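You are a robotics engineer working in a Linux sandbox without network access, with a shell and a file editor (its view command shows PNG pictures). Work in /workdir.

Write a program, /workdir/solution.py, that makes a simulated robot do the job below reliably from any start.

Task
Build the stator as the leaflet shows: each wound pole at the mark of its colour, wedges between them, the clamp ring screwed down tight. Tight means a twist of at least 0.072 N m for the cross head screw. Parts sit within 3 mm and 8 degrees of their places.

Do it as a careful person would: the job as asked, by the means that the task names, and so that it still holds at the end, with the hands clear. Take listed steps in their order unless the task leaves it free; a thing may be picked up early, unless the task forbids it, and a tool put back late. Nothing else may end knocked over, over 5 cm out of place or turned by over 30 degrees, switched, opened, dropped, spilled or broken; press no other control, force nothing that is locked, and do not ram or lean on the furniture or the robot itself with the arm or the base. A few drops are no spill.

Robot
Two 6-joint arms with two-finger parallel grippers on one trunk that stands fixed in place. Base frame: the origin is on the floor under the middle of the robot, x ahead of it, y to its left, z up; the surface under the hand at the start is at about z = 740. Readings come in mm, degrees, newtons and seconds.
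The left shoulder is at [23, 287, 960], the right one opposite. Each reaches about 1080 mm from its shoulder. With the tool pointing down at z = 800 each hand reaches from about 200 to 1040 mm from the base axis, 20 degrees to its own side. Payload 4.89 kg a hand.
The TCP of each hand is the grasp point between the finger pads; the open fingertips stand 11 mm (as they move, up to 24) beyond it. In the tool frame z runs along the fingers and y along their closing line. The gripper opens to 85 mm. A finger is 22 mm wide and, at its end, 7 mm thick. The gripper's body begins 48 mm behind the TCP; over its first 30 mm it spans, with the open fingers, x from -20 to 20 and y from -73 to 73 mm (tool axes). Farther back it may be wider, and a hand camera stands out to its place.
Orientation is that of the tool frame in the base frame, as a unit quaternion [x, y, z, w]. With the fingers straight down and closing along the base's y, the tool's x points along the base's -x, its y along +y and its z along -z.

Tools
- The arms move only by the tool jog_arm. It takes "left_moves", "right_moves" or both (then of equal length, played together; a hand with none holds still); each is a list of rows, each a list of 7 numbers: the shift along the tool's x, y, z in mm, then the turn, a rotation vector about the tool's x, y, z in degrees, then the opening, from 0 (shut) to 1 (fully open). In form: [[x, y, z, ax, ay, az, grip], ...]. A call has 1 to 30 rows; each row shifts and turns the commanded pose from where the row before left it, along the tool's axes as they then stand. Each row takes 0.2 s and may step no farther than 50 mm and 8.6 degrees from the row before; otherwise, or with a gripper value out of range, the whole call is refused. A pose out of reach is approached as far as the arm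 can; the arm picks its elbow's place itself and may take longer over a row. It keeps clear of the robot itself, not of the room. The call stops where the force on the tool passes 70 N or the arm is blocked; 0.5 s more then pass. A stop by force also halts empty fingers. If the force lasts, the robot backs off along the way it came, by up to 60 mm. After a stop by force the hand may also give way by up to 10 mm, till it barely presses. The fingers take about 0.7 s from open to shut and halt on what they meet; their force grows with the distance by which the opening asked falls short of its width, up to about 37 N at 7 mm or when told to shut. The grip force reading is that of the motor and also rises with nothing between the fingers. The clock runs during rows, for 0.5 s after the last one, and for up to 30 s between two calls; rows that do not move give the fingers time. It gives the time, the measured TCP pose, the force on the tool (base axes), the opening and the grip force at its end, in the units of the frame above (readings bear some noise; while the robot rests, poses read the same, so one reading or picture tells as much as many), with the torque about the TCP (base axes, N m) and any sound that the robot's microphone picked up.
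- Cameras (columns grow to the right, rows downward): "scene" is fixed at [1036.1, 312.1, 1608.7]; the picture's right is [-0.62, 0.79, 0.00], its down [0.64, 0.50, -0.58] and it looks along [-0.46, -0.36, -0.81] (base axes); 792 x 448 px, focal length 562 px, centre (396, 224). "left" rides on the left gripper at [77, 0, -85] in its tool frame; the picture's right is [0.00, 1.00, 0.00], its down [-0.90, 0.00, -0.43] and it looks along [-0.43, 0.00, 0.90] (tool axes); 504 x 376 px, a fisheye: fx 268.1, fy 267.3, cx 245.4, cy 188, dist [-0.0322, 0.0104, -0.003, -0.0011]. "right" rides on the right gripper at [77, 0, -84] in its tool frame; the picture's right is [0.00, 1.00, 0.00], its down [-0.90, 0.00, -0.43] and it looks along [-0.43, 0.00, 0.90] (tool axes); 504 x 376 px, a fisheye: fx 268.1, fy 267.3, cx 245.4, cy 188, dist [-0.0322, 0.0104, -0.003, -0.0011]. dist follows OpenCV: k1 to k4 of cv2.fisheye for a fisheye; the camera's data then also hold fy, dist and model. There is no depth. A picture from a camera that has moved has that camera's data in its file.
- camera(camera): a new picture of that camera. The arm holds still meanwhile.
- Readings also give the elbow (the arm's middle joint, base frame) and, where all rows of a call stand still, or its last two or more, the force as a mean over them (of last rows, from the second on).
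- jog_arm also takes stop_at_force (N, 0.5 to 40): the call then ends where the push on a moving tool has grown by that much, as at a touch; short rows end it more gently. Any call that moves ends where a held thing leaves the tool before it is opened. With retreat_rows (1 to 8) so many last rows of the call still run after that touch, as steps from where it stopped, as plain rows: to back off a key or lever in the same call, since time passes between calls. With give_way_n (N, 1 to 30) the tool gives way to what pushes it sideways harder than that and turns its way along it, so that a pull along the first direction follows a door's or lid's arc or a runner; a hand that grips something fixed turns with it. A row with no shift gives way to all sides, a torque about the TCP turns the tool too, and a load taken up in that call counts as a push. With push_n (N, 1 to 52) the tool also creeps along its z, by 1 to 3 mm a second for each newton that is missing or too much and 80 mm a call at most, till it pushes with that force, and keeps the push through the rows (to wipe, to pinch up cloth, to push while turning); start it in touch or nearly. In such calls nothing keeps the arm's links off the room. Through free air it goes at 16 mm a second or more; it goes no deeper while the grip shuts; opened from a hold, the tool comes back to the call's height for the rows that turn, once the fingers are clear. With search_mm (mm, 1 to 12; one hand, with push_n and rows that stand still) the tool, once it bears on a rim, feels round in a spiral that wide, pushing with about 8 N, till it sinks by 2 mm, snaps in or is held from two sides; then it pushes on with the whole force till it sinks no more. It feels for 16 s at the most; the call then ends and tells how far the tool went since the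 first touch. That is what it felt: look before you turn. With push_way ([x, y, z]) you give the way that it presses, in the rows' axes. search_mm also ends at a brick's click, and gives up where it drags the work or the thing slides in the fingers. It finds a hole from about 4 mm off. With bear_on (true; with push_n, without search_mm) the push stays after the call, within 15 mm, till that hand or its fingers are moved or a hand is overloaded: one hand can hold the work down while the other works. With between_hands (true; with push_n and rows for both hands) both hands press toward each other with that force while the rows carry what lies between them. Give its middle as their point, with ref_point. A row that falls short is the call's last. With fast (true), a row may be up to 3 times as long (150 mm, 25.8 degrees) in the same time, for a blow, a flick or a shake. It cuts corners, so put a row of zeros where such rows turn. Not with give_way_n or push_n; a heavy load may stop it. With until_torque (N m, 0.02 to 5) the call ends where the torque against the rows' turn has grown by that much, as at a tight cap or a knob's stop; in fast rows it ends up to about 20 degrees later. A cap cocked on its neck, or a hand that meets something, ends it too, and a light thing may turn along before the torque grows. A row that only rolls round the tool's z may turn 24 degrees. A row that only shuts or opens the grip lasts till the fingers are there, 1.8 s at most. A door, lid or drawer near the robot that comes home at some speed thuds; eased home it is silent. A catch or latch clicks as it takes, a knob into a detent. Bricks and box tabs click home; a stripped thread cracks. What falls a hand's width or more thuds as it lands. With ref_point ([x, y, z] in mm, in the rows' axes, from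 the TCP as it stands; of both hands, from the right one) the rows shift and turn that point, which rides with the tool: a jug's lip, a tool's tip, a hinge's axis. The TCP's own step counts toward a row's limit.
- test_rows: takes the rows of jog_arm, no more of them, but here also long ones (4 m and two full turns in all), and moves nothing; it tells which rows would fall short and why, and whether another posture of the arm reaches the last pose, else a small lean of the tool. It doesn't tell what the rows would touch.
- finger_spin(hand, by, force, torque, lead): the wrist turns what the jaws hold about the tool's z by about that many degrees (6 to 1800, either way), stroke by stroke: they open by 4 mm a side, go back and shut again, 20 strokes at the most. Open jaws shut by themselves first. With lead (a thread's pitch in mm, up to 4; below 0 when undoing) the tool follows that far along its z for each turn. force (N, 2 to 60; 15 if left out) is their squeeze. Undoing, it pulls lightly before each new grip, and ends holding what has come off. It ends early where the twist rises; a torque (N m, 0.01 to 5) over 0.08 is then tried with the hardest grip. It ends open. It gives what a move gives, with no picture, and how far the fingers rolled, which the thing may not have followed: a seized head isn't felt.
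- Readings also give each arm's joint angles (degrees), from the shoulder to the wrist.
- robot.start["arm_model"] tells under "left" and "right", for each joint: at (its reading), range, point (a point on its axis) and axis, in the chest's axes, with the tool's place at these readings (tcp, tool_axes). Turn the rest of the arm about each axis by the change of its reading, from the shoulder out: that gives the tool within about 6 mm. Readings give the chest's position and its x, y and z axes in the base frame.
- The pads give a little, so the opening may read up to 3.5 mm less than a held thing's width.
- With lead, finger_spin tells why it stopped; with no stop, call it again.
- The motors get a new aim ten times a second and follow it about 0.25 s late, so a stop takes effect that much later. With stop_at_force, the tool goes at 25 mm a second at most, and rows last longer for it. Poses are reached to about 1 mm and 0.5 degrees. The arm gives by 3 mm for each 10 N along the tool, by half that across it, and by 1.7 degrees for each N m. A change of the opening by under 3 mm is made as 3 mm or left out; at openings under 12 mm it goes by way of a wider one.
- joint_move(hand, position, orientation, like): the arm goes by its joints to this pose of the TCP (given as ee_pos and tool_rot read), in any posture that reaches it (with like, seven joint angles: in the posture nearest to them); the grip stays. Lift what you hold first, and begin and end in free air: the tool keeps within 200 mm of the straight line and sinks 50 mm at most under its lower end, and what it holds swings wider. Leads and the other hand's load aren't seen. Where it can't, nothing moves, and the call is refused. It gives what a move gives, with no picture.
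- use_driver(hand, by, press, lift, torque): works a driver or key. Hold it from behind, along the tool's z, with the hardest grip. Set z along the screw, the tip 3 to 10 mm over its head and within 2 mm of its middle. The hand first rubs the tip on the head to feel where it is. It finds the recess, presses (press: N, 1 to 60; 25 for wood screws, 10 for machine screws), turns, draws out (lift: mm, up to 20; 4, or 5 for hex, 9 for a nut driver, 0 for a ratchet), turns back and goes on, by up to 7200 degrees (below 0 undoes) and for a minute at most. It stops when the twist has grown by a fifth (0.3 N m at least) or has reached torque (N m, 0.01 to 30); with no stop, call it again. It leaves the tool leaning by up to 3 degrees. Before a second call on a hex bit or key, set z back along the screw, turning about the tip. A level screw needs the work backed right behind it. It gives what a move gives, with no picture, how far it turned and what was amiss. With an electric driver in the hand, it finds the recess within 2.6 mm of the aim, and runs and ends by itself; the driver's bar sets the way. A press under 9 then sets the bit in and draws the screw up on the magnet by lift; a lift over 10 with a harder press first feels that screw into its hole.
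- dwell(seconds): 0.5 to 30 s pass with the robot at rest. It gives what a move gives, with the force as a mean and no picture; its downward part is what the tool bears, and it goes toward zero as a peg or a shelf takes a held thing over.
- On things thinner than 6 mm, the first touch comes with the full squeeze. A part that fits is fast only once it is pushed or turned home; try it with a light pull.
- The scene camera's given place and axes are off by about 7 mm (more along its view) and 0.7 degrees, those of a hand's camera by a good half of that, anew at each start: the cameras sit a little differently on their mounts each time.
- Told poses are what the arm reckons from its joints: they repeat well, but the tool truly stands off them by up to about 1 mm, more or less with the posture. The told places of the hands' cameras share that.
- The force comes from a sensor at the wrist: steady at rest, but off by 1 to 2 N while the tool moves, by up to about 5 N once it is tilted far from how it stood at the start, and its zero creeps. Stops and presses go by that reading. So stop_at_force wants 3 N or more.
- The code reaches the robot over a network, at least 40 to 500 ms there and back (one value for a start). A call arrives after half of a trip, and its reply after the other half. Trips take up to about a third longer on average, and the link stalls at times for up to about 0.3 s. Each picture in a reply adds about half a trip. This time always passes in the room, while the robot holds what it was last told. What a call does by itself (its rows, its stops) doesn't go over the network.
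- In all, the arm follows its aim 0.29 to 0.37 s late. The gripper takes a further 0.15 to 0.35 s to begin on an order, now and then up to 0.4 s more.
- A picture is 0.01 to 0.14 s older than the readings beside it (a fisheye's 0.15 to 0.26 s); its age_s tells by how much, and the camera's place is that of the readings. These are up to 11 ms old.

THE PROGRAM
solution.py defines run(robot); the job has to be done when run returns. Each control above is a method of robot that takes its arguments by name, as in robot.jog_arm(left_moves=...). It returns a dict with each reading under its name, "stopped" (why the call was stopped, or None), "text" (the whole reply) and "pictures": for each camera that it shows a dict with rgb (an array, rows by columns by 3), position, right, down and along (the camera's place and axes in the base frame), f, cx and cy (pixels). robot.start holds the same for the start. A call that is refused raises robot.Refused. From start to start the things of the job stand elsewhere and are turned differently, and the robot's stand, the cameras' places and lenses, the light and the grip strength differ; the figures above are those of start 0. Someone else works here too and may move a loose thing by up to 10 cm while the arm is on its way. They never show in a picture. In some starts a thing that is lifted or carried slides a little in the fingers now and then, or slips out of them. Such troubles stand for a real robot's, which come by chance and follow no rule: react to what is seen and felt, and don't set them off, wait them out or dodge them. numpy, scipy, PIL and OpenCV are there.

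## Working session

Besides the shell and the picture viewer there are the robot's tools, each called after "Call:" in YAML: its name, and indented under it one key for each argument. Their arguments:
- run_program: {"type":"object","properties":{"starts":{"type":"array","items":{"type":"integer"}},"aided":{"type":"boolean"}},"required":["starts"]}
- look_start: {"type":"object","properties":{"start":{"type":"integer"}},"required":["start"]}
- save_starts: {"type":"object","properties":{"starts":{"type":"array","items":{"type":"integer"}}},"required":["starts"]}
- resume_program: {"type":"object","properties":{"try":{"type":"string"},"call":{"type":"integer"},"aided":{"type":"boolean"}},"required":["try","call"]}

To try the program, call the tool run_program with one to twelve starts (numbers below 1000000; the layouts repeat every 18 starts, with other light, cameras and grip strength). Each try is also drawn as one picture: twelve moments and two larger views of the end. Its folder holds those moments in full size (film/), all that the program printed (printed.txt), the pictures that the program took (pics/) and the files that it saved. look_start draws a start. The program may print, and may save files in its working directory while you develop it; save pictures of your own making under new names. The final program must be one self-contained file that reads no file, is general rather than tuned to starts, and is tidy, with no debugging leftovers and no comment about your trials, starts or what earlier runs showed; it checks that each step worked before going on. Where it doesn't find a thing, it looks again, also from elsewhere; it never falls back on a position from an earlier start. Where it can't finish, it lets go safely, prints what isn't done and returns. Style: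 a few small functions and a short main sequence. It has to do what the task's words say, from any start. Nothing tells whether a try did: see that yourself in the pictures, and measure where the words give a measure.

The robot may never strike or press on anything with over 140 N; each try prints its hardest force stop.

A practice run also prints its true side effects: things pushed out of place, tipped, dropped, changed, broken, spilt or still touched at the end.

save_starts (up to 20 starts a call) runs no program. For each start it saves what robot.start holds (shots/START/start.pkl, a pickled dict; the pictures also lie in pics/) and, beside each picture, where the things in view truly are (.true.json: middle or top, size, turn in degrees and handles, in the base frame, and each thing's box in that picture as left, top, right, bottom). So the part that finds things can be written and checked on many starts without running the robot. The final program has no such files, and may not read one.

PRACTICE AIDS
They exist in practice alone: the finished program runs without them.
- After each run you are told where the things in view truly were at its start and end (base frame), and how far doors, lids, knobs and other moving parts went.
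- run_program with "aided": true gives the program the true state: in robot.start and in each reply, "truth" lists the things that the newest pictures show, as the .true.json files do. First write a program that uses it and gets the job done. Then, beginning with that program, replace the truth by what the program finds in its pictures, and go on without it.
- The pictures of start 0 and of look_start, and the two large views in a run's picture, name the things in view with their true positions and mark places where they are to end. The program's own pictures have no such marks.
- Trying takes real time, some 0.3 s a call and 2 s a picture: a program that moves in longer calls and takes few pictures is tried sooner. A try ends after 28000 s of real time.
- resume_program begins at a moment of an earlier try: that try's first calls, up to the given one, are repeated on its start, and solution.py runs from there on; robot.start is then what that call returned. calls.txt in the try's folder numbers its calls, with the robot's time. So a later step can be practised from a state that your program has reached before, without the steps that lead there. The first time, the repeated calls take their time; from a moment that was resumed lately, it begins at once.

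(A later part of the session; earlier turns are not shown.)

```bash
cd /workdir; cat runs/023_start1/log.txt | cut -c1-220 | head -120; ls runs/023_start1
```

```text
[368 0s] STATE driver
[369 599s]   mv approach/fingers r 1  [731.4, -86.4, 872.1] F [0.3, 0.1, -0.8] Mz -0.02 w 60.5  
[370 600s]   mv approach/travel r 2  [731.3, -86.5, 930.0] F [0.7, -0.1, -1.1] Mz -0.02 w 60.5  
[371 604s]   mv approach/travel r 12  [908.7, -186.9, 957.5] F [-1.5, 0.0, 0.6] Mz -0.07 w 60.5  
[372 604s] FIT tighten_screws/approach driver pic [65] 0.30->0.48 d [4.7, 2.9, 0.0, 0.0, 0.0, 0.0] at [951.0, -177.4, 746.0] 0 | true cross scr d[-6.0, 0.4, -0.1] yaw 161.0 tilt 87 z [745.0, 951.0]
[373 605s]   mv tighten_screws/take r 2  [930.3, -181.9, 938.8] F [-1.4, -0.2, 0.9] Mz -0.05 w 60.5  
[374 608s]   mv tighten_screws/take r 9 {'stop_at_force': 5} [947.6, -177.7, 920.7] F [-1.7, -0.2, 0.2] Mz -0.05 w 60.5  
[375 609s]   mv take/settle r 1  [946.6, -178.1, 919.7] F [-1.4, 0.0, 0.4] Mz -0.04 w 60.5  
[376 611s]   mv take/fingers r 1  [946.3, -178.0, 920.1] F [-1.4, 0.1, 1.0] Mz -0.06 w 32.0  
[377 614s]   mv tighten_screws/take r 8  [946.5, -178.2, 1000.2] F [-1.5, -0.3, -0.1] Mz -0.06 w 32.0  
[378 614s] FIT see_held/see_held driver pic [66] 0.42->0.44 d [-0.0, 0.0, 0.5, 0.0, -0.4, -0.0] at [951.9, -176.9, 826.5] 0 | true cross scr d[-6.4, 1.2, -0.7] yaw 166.0 tilt 87 z [825.0, 1031.0]
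[378 614s] FIT see_held/see_held driver pic [66] 0.44->0.60 d [-0.3, 0.6, 0.0, 0.6, 0.7, -0.0] at [949.5, -175.2, 826.6] 0 | true cross scr d[-5.3, 0.2, -0.7] yaw 166.0 tilt 87 z [825.0, 1031.0]
[378 614s] TIP [116.2, 2.2, 129.0] axis [0.5, 0.5, -10.0]
[379 619s]   mv drive_screw/travel r 19  [729.5, -80.1, 991.6] F [0.7, -0.3, -2.2] Mz 0.02 w 32.0  
[380 619s] FIT see_held/see_held driver pic [67] 0.51->0.53 d [-0.0, 0.0, 0.8, 0.0, 3.7, -0.0] at [733.0, -85.0, 819.6] 122 
[380 619s] FIT see_held/see_held driver pic [67] 0.53->0.57 d [-1.7, -0.7, 0.8, 0.2, -0.6, -0.0] at [733.0, -85.1, 820.2] 122 
[380 619s] TIP [122.3, 2.1, 120.2] axis [0.5, 3.7, -10.0]
[380 619s] FIT drive_screw/seeming_shift clamp ring pic [67] 0.54->0.55 d [0.1, 0.2, -0.0, 0.0, 0.0, -0.0] at [660.2, -115.2, 788.0] -120 | true clamp rin d[7.1, -12.0, 0.0] yaw -180.0 tilt 0 z [788.0, 798.0]
[381 620s]   mv drive_screw/set_tip r 1  [728.2, -80.1, 978.0] F [0.3, -0.3, -2.1] Mz -0.01 w 31.5  
[382 621s]   mv drive_screw/set_tip r 1  [726.9, -79.2, 977.7] F [0.2, -0.4, -1.9] Mz -0.03 w 31.5  
[383 625s]   mv set_tip/lower r 18 {'stop_at_force': 3} [726.7, -78.9, 958.9] F [-0.2, 1.3, -1.6] Mz 0.0 w 31.5  
[384 626s]   mv drive_screw/swing_back r 2  [726.6, -78.8, 990.9] F [0.3, -0.1, -2.4] Mz -0.03 w 31.5  
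[385 628s]   mv drive_screw/swing_back r 1  [727.5, -79.5, 986.4] F [0.7, -0.2, -1.9] Mz 0.01 w 31.5  
[386 628s] FIT see_held/see_held driver pic [68] 0.36->0.47 d [-0.0, -0.0, 4.5, 0.0, 8.2, -0.0] at [741.1, -92.9, 822.4] 122 
[386 628s] FIT see_held/see_held driver pic [68] 0.47->0.54 d [2.4, 0.5, -1.6, -0.9, -2.0, -0.0] at [737.3, -85.9, 819.8] 122 
[386 628s] TIP [129.0, 0.1, 106.0] axis [-1.0, 9.8, -9.9]
[387 629s]   mv drive_screw/set_tip r 1  [731.2, -81.3, 973.3] F [0.0, -0.5, -2.3] Mz -0.05 w 31.5  
[388 630s]   mv drive_screw/set_tip r 1  [730.3, -80.5, 973.0] F [0.2, -0.2, -2.5] Mz -0.02 w 31.5  
[389 634s]   mv set_tip/lower r 18 {'stop_at_force': 3} [730.2, -80.2, 955.0] F [0.4, -0.5, -2.0] Mz -0.01 w 31.5  
[390 635s]   mv drive_screw/swing_back r 2  [730.3, -80.4, 985.6] F [0.0, -0.3, -2.6] Mz -0.07 w 31.5  
[391 636s]   mv drive_screw/swing_back r 1  [730.4, -81.7, 981.9] F [0.2, -0.3, -2.3] Mz -0.01 w 31.5  
[392 636s] FIT see_held/see_held driver pic [69] 0.47->0.52 d [0.0, -0.0, -2.5, -0.0, -8.3, 0.0] at [710.1, -59.9, 813.2] 122 
[392 636s] FIT see_held/see_held driver pic [69] 0.52->0.58 d [0.8, -1.8, -0.2, 0.7, 0.2, 0.0] at [709.9, -59.9, 813.0] 122 
[392 636s] TIP [117.1, 0.2, 125.4] axis [0.4, 1.9, -10.1]
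[393 638s]   mv drive_screw/set_tip r 1  [728.2, -82.2, 977.6] F [0.5, -0.3, -2.5] Mz -0.01 w 31.5  
[394 641s]   mv set_tip/lower r 18 {'stop_at_force': 3} [728.3, -81.6, 965.0] F [0.4, 0.0, -0.9] Mz 0.01 w 31.5 stopped in row 15 (right hand): the force on the tool changed by as much as was asked; the commanded pose no
[395 647s]   mv turn_screw/turn_screw r 24 {'push_n': 10, 'until_torque': 0.5} [726.1, -71.2, 947.3] F [1.0, 1.7, 2.6] Mz 0.3 w 32.0  
[395 647s] STROKE tip [0.2, 0.4, -9.5] -> [4.5, 1.1, -27.3]  False
[396 648s]   mv drive_screw/swing_back r 2  [726.1, -71.6, 989.2] F [-2.7, -1.2, 1.0] Mz 0.22 w 32.0  
[397 654s]   mv drive_screw/swing_back r 25  [728.1, -81.6, 987.4] F [0.4, -0.2, -2.1] Mz -0.01 w 31.5  
[398 654s] FIT see_held/see_held driver pic [70] 0.42->0.42 d [-0.0, 0.0, 0.6, 0.0, 3.6, 0.0] at [732.5, -84.8, 817.1] 123 
[398 654s] FIT see_held/see_held driver pic [70] 0.42->0.53 d [0.7, -0.6, -0.8, 1.2, -2.0, 0.0] at [726.3, -82.1, 815.8] 123 
[398 654s] TIP [116.2, 0.8, 126.2] axis [0.9, 1.8, -10.0]
[399 655s]   mv drive_screw/set_tip r 1  [728.1, -82.5, 977.4] F [0.4, -0.3, -1.9] Mz -0.01 w 31.5  
[400 660s]   mv set_tip/lower r 17 {'stop_at_force': 3} [728.9, -83.0, 961.2] F [0.1, 0.3, -0.6] Mz 0.02 w 31.5 stopped in row 17 (right hand): the force on the tool changed by as much as was asked; the commanded pose no
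[401 661s]   mv drive_screw/swing_back r 2  [729.0, -82.8, 989.9] F [0.4, -0.4, -2.5] Mz 0.0 w 31.5  
[402 662s]   mv drive_screw/swing_back r 1  [728.1, -83.1, 986.9] F [0.1, -0.1, -2.3] Mz -0.03 w 31.5  
[403 662s] FIT see_held/see_held driver pic [71] 0.48->0.53 d [-0.0, 0.0, -0.3, 0.0, -1.7, -0.0] at [721.8, -72.6, 815.1] 122 
[403 662s] FIT see_held/see_held driver pic [71] 0.53->0.54 d [-0.3, 0.1, 0.0, 0.0, -0.1, -0.0] at [721.6, -72.7, 815.1] 122 
[403 662s] TIP [113.1, 1.0, 129.9] axis [1.1, -0.0, -10.0]
[404 663s]   mv drive_screw/set_tip r 1  [727.8, -83.0, 978.7] F [0.1, -0.5, -2.4] Mz -0.03 w 31.5  
[405 664s]   mv drive_screw/set_tip r 1  [727.5, -81.8, 977.4] F [0.3, -0.1, -2.0] Mz 0.0 w 31.5  
[406 665s]   mv drive_screw/set_tip r 1  [726.6, -83.3, 978.4] F [0.3, 0.0, -2.3] Mz -0.01 w 31.5  
[407 670s]   mv set_tip/lower r 18 {'stop_at_force': 3} [727.2, -83.1, 962.6] F [-0.1, 0.7, -0.7] Mz -0.02 w 31.5 stopped in row 18 (right hand): the force on the tool changed by as much as was asked; the commanded pose 
[408 671s]   mv drive_screw/swing_back r 2  [727.1, -83.6, 990.9] F [0.6, 0.0, -2.4] Mz 0.0 w 31.5  
[409 672s]   mv drive_screw/swing_back r 1  [727.9, -82.3, 987.6] F [0.3, -0.6, -2.6] Mz -0.03 w 31.5  
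[410 672s] FIT see_held/see_held driver pic [72] 0.49->0.50 d [0.0, 0.0, -0.0, 0.0, 0.3, 0.0] at [726.8, -77.0, 815.5] 122 
[410 672s] FIT see_held/see_held driver pic [72] 0.50->0.53 d [-0.9, -0.3, 0.7, -0.2, -1.1, 0.0] at [726.1, -74.9, 816.1] 122 
[410 672s] TIP [111.7, 0.1, 130.3] axis [0.9, -0.8, -10.1]
[411 673s]   mv drive_screw/set_tip r 1  [726.9, -82.2, 977.5] F [0.7, -0.4, -2.6] Mz 0.03 w 31.5  
[412 677s]   mv set_tip/lower r 17 {'stop_at_force': 3} [727.7, -82.2, 962.6] F [0.4, 0.2, -0.2] Mz 0.02 w 31.5 stopped in row 17 (right hand): the force on the tool changed by as much as was asked; the commanded pose no
[413 679s]   mv drive_screw/swing_back r 2  [727.9, -82.2, 990.3] F [0.8, -0.2, -2.5] Mz 0.01 w 31.5  
[414 680s]   mv drive_screw/swing_back r 1  [727.3, -81.5, 986.7] F [0.3, -0.3, -2.2] Mz -0.02 w 31.5  
[415 680s] FIT see_held/see_held driver pic [73] 0.46->0.50 d [0.0, 0.0, -0.1, 0.0, -0.8, -0.0] at [724.4, -75.2, 815.0] 122 
[415 680s] FIT see_held/see_held driver pic [73] 0.49->0.53 d [0.7, 0.3, -0.3, 0.0, 0.4, 0.0] at [724.3, -75.7, 814.7] 122 
[415 680s] TIP [110.6, 0.6, 131.8] axis [1.0, -1.2, -10.1]
[416 681s]   mv drive_screw/set_tip r 1  [727.6, -82.7, 977.7] F [0.3, 0.5, -1.9] Mz 0.05 w 31.5  
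[417 685s]   mv set_tip/lower r 17 {'stop_at_force': 3} [727.9, -82.8, 962.4] F [0.1, 0.4, -0.5] Mz -0.01 w 31.5 stopped in row 17 (right hand): the force on the tool changed by as much as was asked; the commanded pose n
[418 686s]   mv drive_screw/swing_back r 2  [728.2, -82.8, 991.2] F [0.5, -0.1, -2.7] Mz -0.01 w 31.5  
[419 687s]   mv drive_screw/swing_back r 1  [727.6, -81.7, 986.7] F [0.4, -0.2, -2.5] Mz 0.0 w 31.5  
[420 687s] FIT see_held/see_held driver pic [74] 0.51->0.52 d [0.0, 0.0, 0.0, -0.0, -0.4, 0.0] at [725.1, -74.8, 814.7] 122 
[420 687s] FIT see_held/see_held driver pic [74] 0.51->0.52 d [-0.2, -0.1, 0.1, -0.1, -0.1, -0.0] at [725.2, -74.5, 814.8] 122 
[420 687s] TIP [109.7, 0.3, 132.6] axis [1.0, -1.7, -10.1]
[421 689s]   mv drive_screw/set_tip r 1  [727.4, -82.5, 978.6] F [0.8, 0.0, -2.2] Mz 0.05 w 31.5  
[422 690s]   mv drive_screw/set_tip r 1  [727.1, -81.4, 978.0] F [0.4, -0.2, -2.4] Mz 0.01 w 31.5  
[423 694s]   mv set_tip/lower r 17 {'stop_at_force': 3} [726.9, -81.0, 962.6] F [1.0, 0.5, -0.5] Mz 0.09 w 31.5 stopped in row 17 (right hand): the force on the tool changed by as much as was asked; the commanded pose no
[424 695s]   mv drive_screw/swing_back r 2  [727.2, -81.1, 991.4] F [0.0, -0.4, -2.9] Mz -0.05 w 31.5  
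[425 696s]   mv drive_screw/swing_back r 1  [727.6, -82.5, 986.7] F [0.5, -0.3, -2.0] Mz 0.0 w 31.5  
[426 696s] FIT see_held/see_held driver pic [75] 0.48->0.51 d [0.0, 0.0, 0.6, -0.0, -0.6, 0.0] at [725.1, -76.6, 815.2] 122 
[426 696s] FIT see_held/see_held driver pic [75] 0.51->0.55 d [-2.9, 0.8, 1.6, -0.1, -0.6, -0.0] at [725.6, -77.7, 816.7] 122 
[426 696s] TIP [108.0, 0.6, 131.4] axis [1.0, -2.9, -10.1]
[426 696s] FAILURE a screw does not get tight
[427 701s]   mv park/travel r 19  [351.4, -401.7, 1149.1] F [0.4, -0.2, -1.1] Mz -0.03 w 31.5  
[427 701s] END
calls.txt
film
film.png
fits.pk
log.txt
moves.pk
pics
printed.txt
shots.pk
solution.py
state368.pkl
```

```bash
cd /workdir/dev; wc -l src/* debug.py; cat src/80_screws.py src/90_main.py
```

```text
   73 src/10_geometry.py
  156 src/20_shapes.py
  182 src/30_vision.py
  183 src/40_arm.py
   97 src/50_kinds.py
  190 src/60_bench.py
  145 src/70_build.py
  110 src/80_screws.py
   14 src/90_main.py
  120 debug.py
 1270 total


# ------------------------------------------------------------------ screwing

HEAD, SUNK, EAR = 63.0, 58.0, 53.0  # heights in the jig: a screw's head when loose and when down, the ring's ears
GRIP = DRIVER.grasps[0].pose
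Stroke = namedtuple("Stroke", "axis first turn")


def driver_at(tip, axis, heading):
    return moved(axis @ pose(yaw=heading), tip)


def best_stroke(arm, head, relief):
    """The lean, first heading and turn of the longest stroke that the arm can make on a screw."""
    outward = np.degrees(np.arctan2(*(head - arm.base)[1::-1]))
    headings, strokes = np.arange(-200, 201, 5), []
    for lean in (0, 2, 4, 6, 8):
        axis = pose(yaw=outward, pitch=-lean)
        tools = [driver_at(head - 5 * UP, axis, heading) @ GRIP for heading in headings]
        free = [arm.reaches(T, 2) and arm.reaches(moved(T, 20 * UP), -3) and arm.clearance(T, relief, 32) > 5 for T in tools]
        for turn in (195, 105):
            firsts = [headings[k] for k in range(turn // 5, len(free)) if all(free[k - turn // 5:k + 1])]
            if firsts:
                strokes.append((turn - 20 * lean, Stroke(axis, firsts[len(firsts) // 2], turn)))
    return max(strokes, key=lambda pair: pair[0], default=(0, None))[1]


def driver_plan(bench, heads):
    """The nearest arm that reaches all the screws with the driver, and how it takes the driver."""
    driver, relief = bench.driver, bench.relief(but=bench.driver)
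    for arm in sorted(bench.arms, key=lambda arm: gap(arm.base, place(driver.pose))):
        takes = [plan for plan in (Plan(arm, grasp, driver.pose) for grasp in DRIVER.grasps)
                 if can_take(plan, driver, relief) and arm.reaches(moved(driver.pose @ plan.grasp.pose, 90 * UP), 3)]
        if takes and all(best_stroke(arm, head, relief) for head in heads):
            return min(takes, key=lambda plan: np.abs(arm.posture(driver.pose @ plan.grasp.pose)[0][4:]).sum())
    return None


def tip_of(arm):
    return place(arm.pose @ arm.held)


def set_tip(arm, head, stroke):
    """Lowers the driver onto a screw's head; tells whether it stands on it."""
    over = head + 3 * UP
    arm.line(driver_at(over, stroke.axis, stroke.first) @ inv(arm.held))
    for _ in range(4):
        if gap(over, tip_of(arm)) > 0.6:
            arm.line(moved(arm.pose, over - tip_of(arm)))
    return arm.lower(tip_of(arm)[2] - TABLE - EAR + 4, 1.0, 3) and tip_of(arm)[2] > TABLE + EAR + 0.5


def turn_screw(arm, head, stroke, careful):
    """One stroke, which also rights the driver in the fingers; tells whether the screw held against it."""
    count, tip = int(np.ceil(stroke.turn / 8.15)), np.r_[head[:2], tip_of(arm)[2]]
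    grip = apply(inv(arm.held), (0, 0, 6))
    askew = step_between(arm.held, inv(GRIP))[3:] * (1, 1, 0)
    helds = [arm.held @ pose(grip) @ nudges(np.r_[0, 0, 0, askew * k / count]) @ pose(-grip) for k in range(count + 1)]
    twists, size = [arm.read("torque")[2]], 2 if careful else count
    for first in range(0, count, size):
        tip[2], last = tip_of(arm)[2], min(first + size, count)
        poses = [driver_at(tip, stroke.axis, stroke.first - stroke.turn * k / count) @ inv(helds[k]) for k in range(first + 1, last + 1)]
        stopped = arm.play(poses, push_n=10, push_way=(-arm.held[:3, 2]).tolist(), until_torque=0.5)
        arm.held = helds[last]
        twists.append(arm.read("torque")[2])
        if stopped or careful and twists[-1] - min(twists[-3:]) > 0.25:
            arm.line(arm.pose @ arm.held @ pose(yaw=12) @ inv(arm.held))
            return True
    return False


def swing_back(arm, head, stroke):
    """Lifts the tip off the screw and turns back to where a stroke begins."""
    arm.line(moved(arm.pose, (head[2] + 16 - tip_of(arm)[2]) * UP))
    axis_x = (inv(stroke.axis) @ arm.pose @ arm.held)[:2, 0]
    behind = (stroke.first - np.degrees(np.arctan2(*axis_x[::-1])) + 60) % 360 - 60
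    headings = stroke.first - np.linspace(behind, 0, int(abs(behind) / 8) + 2)[1:]
    arm.play([driver_at(head + 12 * UP, stroke.axis, heading) @ inv(arm.held) for heading in headings])


def drive_screw(bench, arm, head):
    """Turns a screw, stroke by stroke, till it has twice held against the driver."""
    relief = bench.relief(but=arm.thing)
    stroke, turned, holds, misses = best_stroke(arm, head, relief), 0, 0, 0
    arm.travel(driver_at(head + 16 * UP, stroke.axis, stroke.first) @ inv(arm.held), relief)
    head = head + seeming_shift(bench, see_held(arm))
    while holds < 2:
        if turned > 5000 or misses > 6:
            raise Failure("a screw does not get tight")
        if set_tip(arm, head, stroke):
            holds = holds + 1 if turn_screw(arm, head, stroke, holds or turned + stroke.turn > 1950) else 0
            turned += stroke.turn - 15
        else:
            misses += 1
        swing_back(arm, head, stroke)
        see_held(arm)


def tighten_screws(bench):
    """Takes the driver from its stand, tightens the screws and puts it back."""
    driver, heads = bench.driver, [apply(bench.jig, polar(LUG_RADIUS, a, HEAD)) for a in LUG_ANGLES]
    plan = approach(bench, driver, lambda: driver_plan(bench, heads))
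    take(driver, plan)
    see_held(plan.arm)
    driver.pose[:2, 3] = tip_of(plan.arm)[:2]
    for head in heads:
        drive_screw(bench, plan.arm, head)
    set_in(bench, plan.arm, driver.pose, DRIVER.descent)
    release(plan.arm, plan.grasp)

# ------------------------------------------------------------------ the job

def run(robot):
    bench = Bench(robot)
    try:
        bench.explore()
        for kind, seats in steps():
            install(bench, kind, seats)
        tighten_screws(bench)
    except Failure as failure:
        print(f"Not done: {failure}.")
    for arm in bench.arms:
        bench.park(arm)
```

```bash
cd /workdir/dev; cat src/10_geometry.py src/20_shapes.py src/30_vision.py
```

```text
"""Builds the six pole stator in its jig: disc, poles, wedges, clamp ring and screws.

Things are found by fitting models of their edges and colours to the hand cameras'
pictures. Lengths are in mm and angles in degrees; a pose is a 4 x 4 matrix.
"""
from collections import namedtuple
from dataclasses import dataclass
from functools import lru_cache
from itertools import islice, product

import cv2
import numpy as np
from numpy.linalg import inv, norm
from scipy.optimize import least_squares
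from scipy.spatial.transform import Rotation

TABLE = 740.0
UP = np.array([0.0, 0.0, 1.0])


class Failure(Exception):
    """A step did not work."""


# ------------------------------------------------------------------ poses

def pose(place=(0, 0, 0), yaw=0.0, pitch=0.0, roll=0.0):
    T = np.eye(4)
    T[:3, :3] = Rotation.from_euler("ZYX", [yaw, pitch, roll], degrees=True).as_matrix()
    T[:3, 3] = place
    return T


def nudges(steps):
    """Poses from rows of a shift and a rotation vector."""
    steps = np.asarray(steps, float)
    T = np.zeros(steps.shape[:-1] + (4, 4)) + np.eye(4)
    T[..., :3, :3] = Rotation.from_rotvec(steps[..., 3:], degrees=True).as_matrix()
    T[..., :3, 3] = steps[..., :3]
    return T


def step_between(A, B):
    """The shift and rotation vector that lead from A to B, in A's axes."""
    D = inv(A) @ B
    return np.r_[D[:3, 3], Rotation.from_matrix(D[:3, :3]).as_rotvec(degrees=True)]


def moved(T, shift):
    return pose(shift) @ T


def place(T):
    return T[:3, 3]


def apply(T, points):
    return np.asarray(points, float) @ np.swapaxes(T[..., :3, :3], -1, -2) + (
        T[..., None, :3, 3] if T.ndim > 2 else T[:3, 3])


def polar(radius, angle, z=0.0):
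    return np.array([radius * np.cos(np.radians(angle)), radius * np.sin(np.radians(angle)), z])


def unit(v):
    return v / (norm(v, axis=-1, keepdims=True) + 1e-9)


def gap(a, b):
    """The distance between two points as seen from above."""
    return norm(np.asarray(a)[..., :2] - np.asarray(b)[..., :2], axis=-1)


# ------------------------------------------------------------------ shapes

# hue, its spread, least and most saturation, least brightness against the table's
COLOURS = {"red": (2, 12, 0.48, 2, 0.15), "yellow": (50, 11, 0.45, 2, 0.15), "blue": (226, 22, 0.33, 2, 0.15),
           "green": (135, 30, 0.3, 2, 0.15), "wood": (27, 13, 0.23, 0.72, 0.15), "pine": (33, 11, 0.36, 0.8, 1.35),
           "grey": (0, 999, -1, 0.23, 0.15), "steel": (0, 999, -1, 0.38, 0.15)}


def circle(radius, centre=(0, 0), sides=24):
    return np.array([polar(radius, a)[:2] + centre[:2] for a in np.arange(sides) * 360 / sides])


def rectangle(x0, x1, half):
    return np.array([(x0, -half), (x1, -half), (x1, half), (x0, half)], float)


def turned(outline, angle):
    return np.asarray(outline, float) @ pose(yaw=angle)[:2, :2].T


def along(a, b, spacing):
    n = max(1, round(norm(b - a) / spacing))
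    return a + np.outer((np.arange(n) + 0.5) / n, b - a)


class Shape:
    """How a thing looks: points on its edges, coloured spots, and boxes that hide them."""

    def __init__(self, spacing):
        self.spacing = spacing
        self.edges = np.zeros((0, 13))  # point, direction, the two faces' normals, smooth
        self.spots = np.zeros((0, 7))  # point, normal, colour
        self.boxes = np.zeros((0, 2, 3))

    def edge(self, a, b, face, other, smooth=False):
        rows = [np.r_[p, unit(b - a), face, other, smooth] for p in along(a, b, self.spacing)]
        self.edges = np.vstack([self.edges, *rows])

    def spot(self, points, normal, colour):
        if colour:
            rows = [np.r_[p, normal, list(COLOURS).index(colour)] for p in points]
            self.spots = np.vstack([self.spots, *rows])
        return self

    def paint(self, outline, z, colour=None):
        """A flat outline that runs anticlockwise round its colour."""
        corners = np.c_[outline, np.full(len(outline), z)]
        for a, b in zip(corners, np.roll(corners, -1, 0)):
            self.edge(a, b, UP, UP)
            self.spot(along(a, b, 2 * self.spacing) + 2 * np.cross(UP, unit(b - a)), UP, colour)
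        return self

    def prism(self, outline, low, high, colour=None, hides=False, taper=1.0, ends=(True, True)):
        """An upright prism whose top is the outline times taper; a clockwise outline makes a hole."""
        feet = np.c_[outline, np.full(len(outline), low)]
        heads = np.c_[np.multiply(outline, taper), np.full(len(outline), high)]
        sides = unit(np.cross(np.roll(feet, -1, 0) - feet, heads - feet))
        for k, side in enumerate(sides):
            after = (k + 1) % len(sides)
            self.edge(feet[k], heads[k], side, sides[k - 1], side @ sides[k - 1] > 0.85)
            for corners, way, sharp in zip((feet, heads), (-UP, UP), ends):
                if sharp is not None:
                    self.edge(corners[k], corners[after], side, way if sharp else side)
                if sharp:
                    self.spot(along(corners[k], corners[after], 2 * self.spacing) - 2 * side, way, colour)
            if high - low > 10:
                for foot, head in zip(*(along(c[k], c[after], 2 * self.spacing) for c in (feet, heads))):
                    self.spot(along(foot, head, 2 * self.spacing), side, colour)
        if hides:
            self.boxes = np.vstack([self.boxes, [[feet.min(0) + 0.3, heads.max(0) - 0.3]]])
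        return self

    def between(self, low, high=np.inf):
        """The slice of the shape between two heights."""
        part = Shape(self.spacing)
        part.edges, part.spots = (rows[(rows[:, 2] >= low) & (rows[:, 2] <= high)] for rows in (self.edges, self.spots))
        part.boxes = self.boxes
        return part

    @property
    def points(self):
        return np.vstack([self.edges[:, :3], self.spots[:, :3]])


POLE_ANGLES = {"red": (0, 180), "yellow": (60, 240), "blue": (120, 300)}
LUG_ANGLES, LUG_RADIUS, RIM = (30, 150, 270), 76.0, 48.0


def jig_shape():
    shape = Shape(5).paint(circle(67.1, sides=72), RIM).paint(rectangle(-92, 92, 92), 8)
    slot = [(51, -14.5), (51, -4.5), (58.6, -7.1), (58.6, 7.1), (51, 4.5), (51, 14.5)]
    shape.paint(np.vstack([turned(slot, a) for a in range(0, 360, 60)]), RIM)
    for colour, angles in POLE_ANGLES.items():
        for a in angles:
            shape.paint(circle(3.8, polar(62.7, a), 10), RIM, colour)
            shape.paint(turned(rectangle(74, 89, 9.2), a), 8, colour)
    for a in LUG_ANGLES:
        shape.paint(circle(8.4, polar(LUG_RADIUS, a), 12), RIM)
        shape.paint(circle(2.3, polar(LUG_RADIUS, a), 8), RIM)
    shape.boxes = np.array([[(-x, -y, 9), (x, y, RIM - 1)] for x, y in ((62, 25), (47, 47), (25, 62))])
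    return shape


def disc_shape():
    shape = Shape(6).prism(circle(48.5, sides=48), 0, 2, "grey").prism(circle(20.3), 2, 18, "grey")
    return shape.paint(circle(17), 18)


def pole_shape(colour):
    shape = Shape(3.5).prism(rectangle(-5.6, 5.6, 7.2), 44.5, 57, colour, True)
    shape.prism(rectangle(-9.4, -7.5, 15.6), 2, 43.2, colour).prism(rectangle(7.8, 9.5, 15.6), 2, 43.2, colour)
    for y in (-15.5, 15.5):
        shape.edge(np.array([-7.5, y, 4.2]), np.array([7.8, y, 4.2]), unit(np.array([0, y, 0])), -UP)
    shape.boxes = np.vstack([shape.boxes, [[(-9.1, -15, 5), (9.2, 15, 42.2)]]])
    shape.prism(rectangle(-14.5, -9.4, 11.7), 8, 38, "grey", True)
    return shape.prism([(9.5, -4.4), (17.2, -6.6), (17.2, 6.6), (9.5, 4.4)], 8, 38, "grey", True)


def wedge_shape():
    return Shape(3).prism([(-6.8, 2.2), (-6.8, -2.2), (7, -10.1), (7, 10.1)], 3.5, 55, "green")


def ring_shape():
    shape = Shape(6).prism(circle(67.3, sides=60), 0, 10, "grey").prism(circle(54, sides=48)[::-1], 0, 10, "grey")
    for a in LUG_ANGLES:
        shape.paint(circle(8.5, polar(LUG_RADIUS, a), 16), 5.5, "grey")
        shape.paint(circle(3.2, polar(LUG_RADIUS, a), 10), 5.5)
    return shape


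def screw_shape():
    shape = Shape(1.5).prism(circle(4.25, sides=16), 13, 17.7, hides=True)
    return shape.prism(circle(2.4, sides=16), 0.2, 13, ends=(True, None)).spot([(0, 0, 18)], UP, "steel")


def driver_shape():
    shape = Shape(4).prism(circle(2.35, sides=16), 1.3, 3, taper=1.17, ends=(False, None))
    shape.prism(circle(2.75, sides=16), 3, 15, ends=(None, False)).prism(circle(2.75, sides=16), 15, 95, ends=(None, None))
    shape.prism(circle(11.7), 102.8, 124.3, "red", ends=(False, False))
    shape.prism(circle(11.7), 124.3, 153.5, taper=1.37, ends=(None, None))
    shape.prism(circle(16), 153.5, 188.4, taper=1.11, ends=(None, False))
    return shape.prism(circle(17.8), 188.4, 203, "red", taper=0.8, ends=(None, True))


def leaflet_shape():
    """The leaflet's face, which leans back from its foot on the x axis."""
    shape, rise, normal = Shape(15), np.array([0, -134.0, 265]), unit(np.array([0, 265.0, 134]))
    left, right = np.array([-210.0, 0, 0]), np.array([210.0, 0, 0])
    for a, b in ((left, right), (left, left + rise), (right, right + rise), (left + rise, right + rise)):
        shape.edge(a, b, normal, normal)
    for foot in along(left, right, 20):
        shape.spot(along(foot, foot + rise, 20), normal, "grey")
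        shape.spot([foot + (0, y, 0) for y in (6, 14, 22)], UP, "wood")
    return shape


# ------------------------------------------------------------------ seeing

def finger_length(width):
    """How far the fingertips stand beyond the TCP at this opening."""
    return np.sqrt(57.5 ** 2 - (37 - (85.4 - width) / 2) ** 2) - 33


def hand_boxes(width):
    """The fingers and the gripper's body as boxes in the tool frame."""
    end, half = finger_length(width), width / 2
    finger = [[(-11, half, end - 37), (11, half + 8, end)], [(-11, half, end - 37), (11, half + 13, end - 20)],
              [(-14, half, -36), (14, half + 22, -14)], [(-18, half, -50), (18, half + 38, -26)]]
    mirrored = [[(a[0], -b[1], a[2]), (b[0], -a[1], b[2])] for a, b in finger]
    return np.array(finger + mirrored + [[(-20, -73, -100), (20, 73, -44)]])


def hidden(points, eye, boxes):
    """Whether a box lies between each point and the eye."""
    ends = (boxes[:, :, None] - points) / (eye - points + 1e-9)
    enter, leave = ends.min(1).max(-1), ends.max(1).min(-1)
    return ((enter < leave) & (leave > 0) & (enter < 1)).any(0)


def edge_field(rgb):
    """Edge directions as doubled angles, their strength scaled by the contrast around."""
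    image = cv2.resize(rgb, None, fx=2, fy=2, interpolation=cv2.INTER_CUBIC).astype(np.float32)
    image = cv2.GaussianBlur(image * (100 / np.median(image[:400])), (0, 0), 1.0)
    gx, gy = cv2.Sobel(image, -1, 1, 0), cv2.Sobel(image, -1, 0, 1)
    xx, xy, yy = (gx * gx).sum(2), (gx * gy).sum(2), (gy * gy).sum(2)
    strength = np.sqrt(xx + yy) + 1e-3
    scale = strength * (1.5 * cv2.GaussianBlur(strength, (0, 0), 3) + 30)
    return np.dstack([(yy - xx) / scale, -2 * xy / scale])


def colour_maps(rgb):
    image = cv2.GaussianBlur(rgb.astype(np.float32), (0, 0), 0.6)
    hue, saturation, value = cv2.split(cv2.cvtColor(image + 1, cv2.COLOR_RGB2HSV))
    brown = (abs(hue - 25) < 12) & (saturation > 0.25) & (value > 20)
    brightness = value / (np.median(value[brown]) if brown.sum() > 500 else 80)
    return [np.clip(0.5 + np.min([(spread - abs((hue - middle + 180) % 360 - 180)) / 6, (saturation - least) / 0.1,
                                  (most - saturation) / 0.1, (brightness - darkest) / 0.2], 0), 0, 1).astype(np.float32)
            for middle, spread, least, most, darkest in COLOURS.values()]


def sample(image, pixels):
    return cv2.remap(image, pixels.astype(np.float32), None, cv2.INTER_LINEAR)


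class View:
    """A picture from a hand's camera."""

    def __init__(self, picture, arm):
        self.arm, self.tool, self.boxes = arm, arm.pose, hand_boxes(arm.width)
        self.told = pose(picture["position"])
        axes = np.array([picture["right"], picture["down"], picture["along"]]).T
        self.told[:3, :3] = Rotation.from_matrix(axes).as_matrix()
        self.focal = np.array([picture["f"], picture["fy"]], np.float32)
        self.centre = np.array([picture["cx"], picture["cy"]], np.float32)
        self.bend = np.array([*picture["dist"][::-1], 1], np.float32)
        self.size = np.array(picture["rgb"].shape[1::-1])
        self.field, self.colours = edge_field(picture["rgb"]), colour_maps(picture["rgb"])

    @property
    def camera(self):
        return self.told @ self.arm.mount

    def pixels(self, points, T=np.eye(4)):
        q = apply(inv(self.camera) @ T, points).astype(np.float32 if T.ndim > 2 else float)
        off = np.hypot(q[..., 0], q[..., 1]) + 1e-6
        angle = np.arctan2(off, q[..., 2])
        return q[..., :2] * (angle * np.polyval(self.bend, angle ** 2) / off)[..., None] * self.focal + self.centre

    def shows(self, points):
        """Whether the points lie in the picture and clear of the fingers."""
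        pixels, to_tool = self.pixels(points), inv(self.tool)
        inside = ((pixels > 3) & (pixels < self.size - 4)).all(-1) & (norm(pixels - self.centre, axis=-1) < 255)
        return inside & ~hidden(apply(to_tool, points), apply(to_tool, place(self.camera)), self.boxes)

    def scorer(self, shape, T):
        """A function that rates poses near T by the edges and the colours that show here."""
        eye, edges, spots = apply(inv(T), place(self.camera)), shape.edges, shape.spots
        front = [((eye - edges[:, :3]) * edges[:, k:k + 3]).sum(1) > 0 for k in (6, 9)]
        edges = edges[np.where(edges[:, 12], front[0] ^ front[1], front[0] | front[1])]
        spots = spots[(unit(eye - spots[:, :3]) * spots[:, 3:6]).sum(1) > 0.2]
        edges, spots = (rows[~hidden(rows[:, :3], eye, shape.boxes) & self.shows(apply(T, rows[:, :3]))]
                        for rows in (edges, spots))
        run = (self.pixels(edges[:, :3] + edges[:, 3:6], T) - self.pixels(edges[:, :3], T)) @ [1, 1j]
        weight = run ** 2 / (abs(run) + 1e-6)

        def rate(poses):
            sums = np.zeros((len(poses), 4)) + [0, abs(run).sum(), 0, len(spots)]
            if len(edges):
                field = sample(self.field, 2 * self.pixels(edges[:, :3], poses) + 0.5)
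                sums[:, 0] = field[..., 0] @ weight.real + field[..., 1] @ weight.imag
            for colour in set(spots[:, 6]):
                pixels = self.pixels(spots[spots[:, 6] == colour, :3], poses)
                sums[:, 2] += sample(self.colours[int(colour)], pixels).sum(1)
            return sums
        return rate


def rating(scorers, poses):
    edge, length, colour, count = sum(rate(poses) for rate in scorers).T
    return 0.7 * edge / (length + 20) + 0.3 * colour / (count + 1)


def nudged(T, steps, pivot=None):
    """T shifted along and turned about a pivot's axes; by default the base's axes at T's place."""
    pivot = pose(place(T)) if pivot is None else pivot
    return pivot @ nudges(steps) @ inv(pivot) @ T


def fit(shape, T, views, spans, pivot=None, grain=1.0):
    """The pose within spans (shifts and turns) of T that suits the views best, and its rating."""
    pivot = pose(place(T)) if pivot is None else pivot
    points = apply(inv(pivot) @ T, shape.edges[:, :3])
    pixel = grain * min(norm(place(view.camera) - apply(pivot, points.mean(0))) / view.focal[0] for view in views)
    levers = np.radians([np.percentile(norm(np.delete(points, k, 1), axis=1), 80) for k in range(3)])
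    step = np.r_[[2 * pixel] * 3, np.minimum(3 * pixel / levers, 15)] * (np.array(spans) > 0)
    grids = [np.arange(-(span // size), span // size + 1) * size if span else [0] for span, size in zip(spans, step)]
    shifts = np.array(list(product(*grids[:3], [0], [0], [0])))
    starts = []
    for turn in product([0], [0], [0], *grids[3:]):
        scores = rating([view.scorer(shape, nudged(T, turn, pivot)) for view in views], nudged(T, shifts + turn, pivot))
        starts.append((scores.max(), shifts[scores.argmax()] + turn))
    around = np.array(list(product(*[(0, -size, size) if size else [0] for size in step])))
    results = []
    for _, best in sorted(starts, key=lambda start: -start[0])[:4]:
        scorers = [view.scorer(shape, nudged(T, best, pivot)) for view in views]
        for scale in (0.5, 0.5, 0.25, 0.25, 0.12, 0.12, 0.06):
            scores = rating(scorers, nudged(T, best + around * scale, pivot))
            best = best + around[scores.argmax()] * scale
        results.append((nudged(T, best, pivot), scores.max()))
    return max(results, key=lambda result: result[1])


class Chart:
    """The colours that views show over the table, layer by layer, as seen from above."""
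    CELL = 4.0

    def __init__(self, views):
        self.views, self.layers = views, {}
        self.grid = np.dstack(np.meshgrid(np.arange(250, 1150, self.CELL), np.arange(-600, 600, self.CELL)))

    def layer(self, height):
        if height not in self.layers:
            points = np.dstack([self.grid, np.full(self.grid.shape[:2], TABLE + height)])
            total, weights = 0, 1e-3
            for view in self.views:
                weight = view.shows(points.reshape(-1, 3)).reshape(points.shape[:2])
                weight = weight * (400 / norm(points - place(view.camera), axis=-1)) ** 2
                pixels = view.pixels(points)
                total += np.array([sample(colour, pixels) for colour in view.colours]) * weight
                weights += weight
            self.layers[height] = dict(zip(COLOURS, total / weights))
        return self.layers[height]

    def share(self, colour, height, inner, outer):
        """The share of a colour in a ring round each cell; for "no" and a colour, what is left."""
        span = np.arange(-(outer // self.CELL), outer // self.CELL + 1) * self.CELL
        radius = np.hypot(*np.meshgrid(span, span))
        ring = ((radius >= inner) & (radius <= outer)).astype(float)
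        share = cv2.filter2D(self.layer(height)[colour.split()[-1]], -1, ring / ring.sum())
        return np.clip(1 - 3 * share if colour.startswith("no ") else share, 0, 1)

    def is_bare(self, spot, radius):
        """Whether only the table's top shows round a spot."""
        near = gap(self.grid, spot) < radius
        return near.any() and (self.layer(0)["wood"] - self.layer(0)["pine"])[near].mean() > 0.9

    def peaks(self, signs, count, apart, centre=None):
        """The places where all the signs of a thing come together most strongly."""
        votes, found = np.prod([self.share(*sign) for sign in signs], 0), []
        if centre is not None:
            votes[gap(self.grid, centre) > 460] = 0
        floor = 0.08 * votes.max()
        while len(found) < count and votes.max() > floor:
            found.append(np.r_[self.grid.reshape(-1, 2)[votes.argmax()], TABLE])
            votes[gap(self.grid, found[-1]) < apart] = 0
        return found
```

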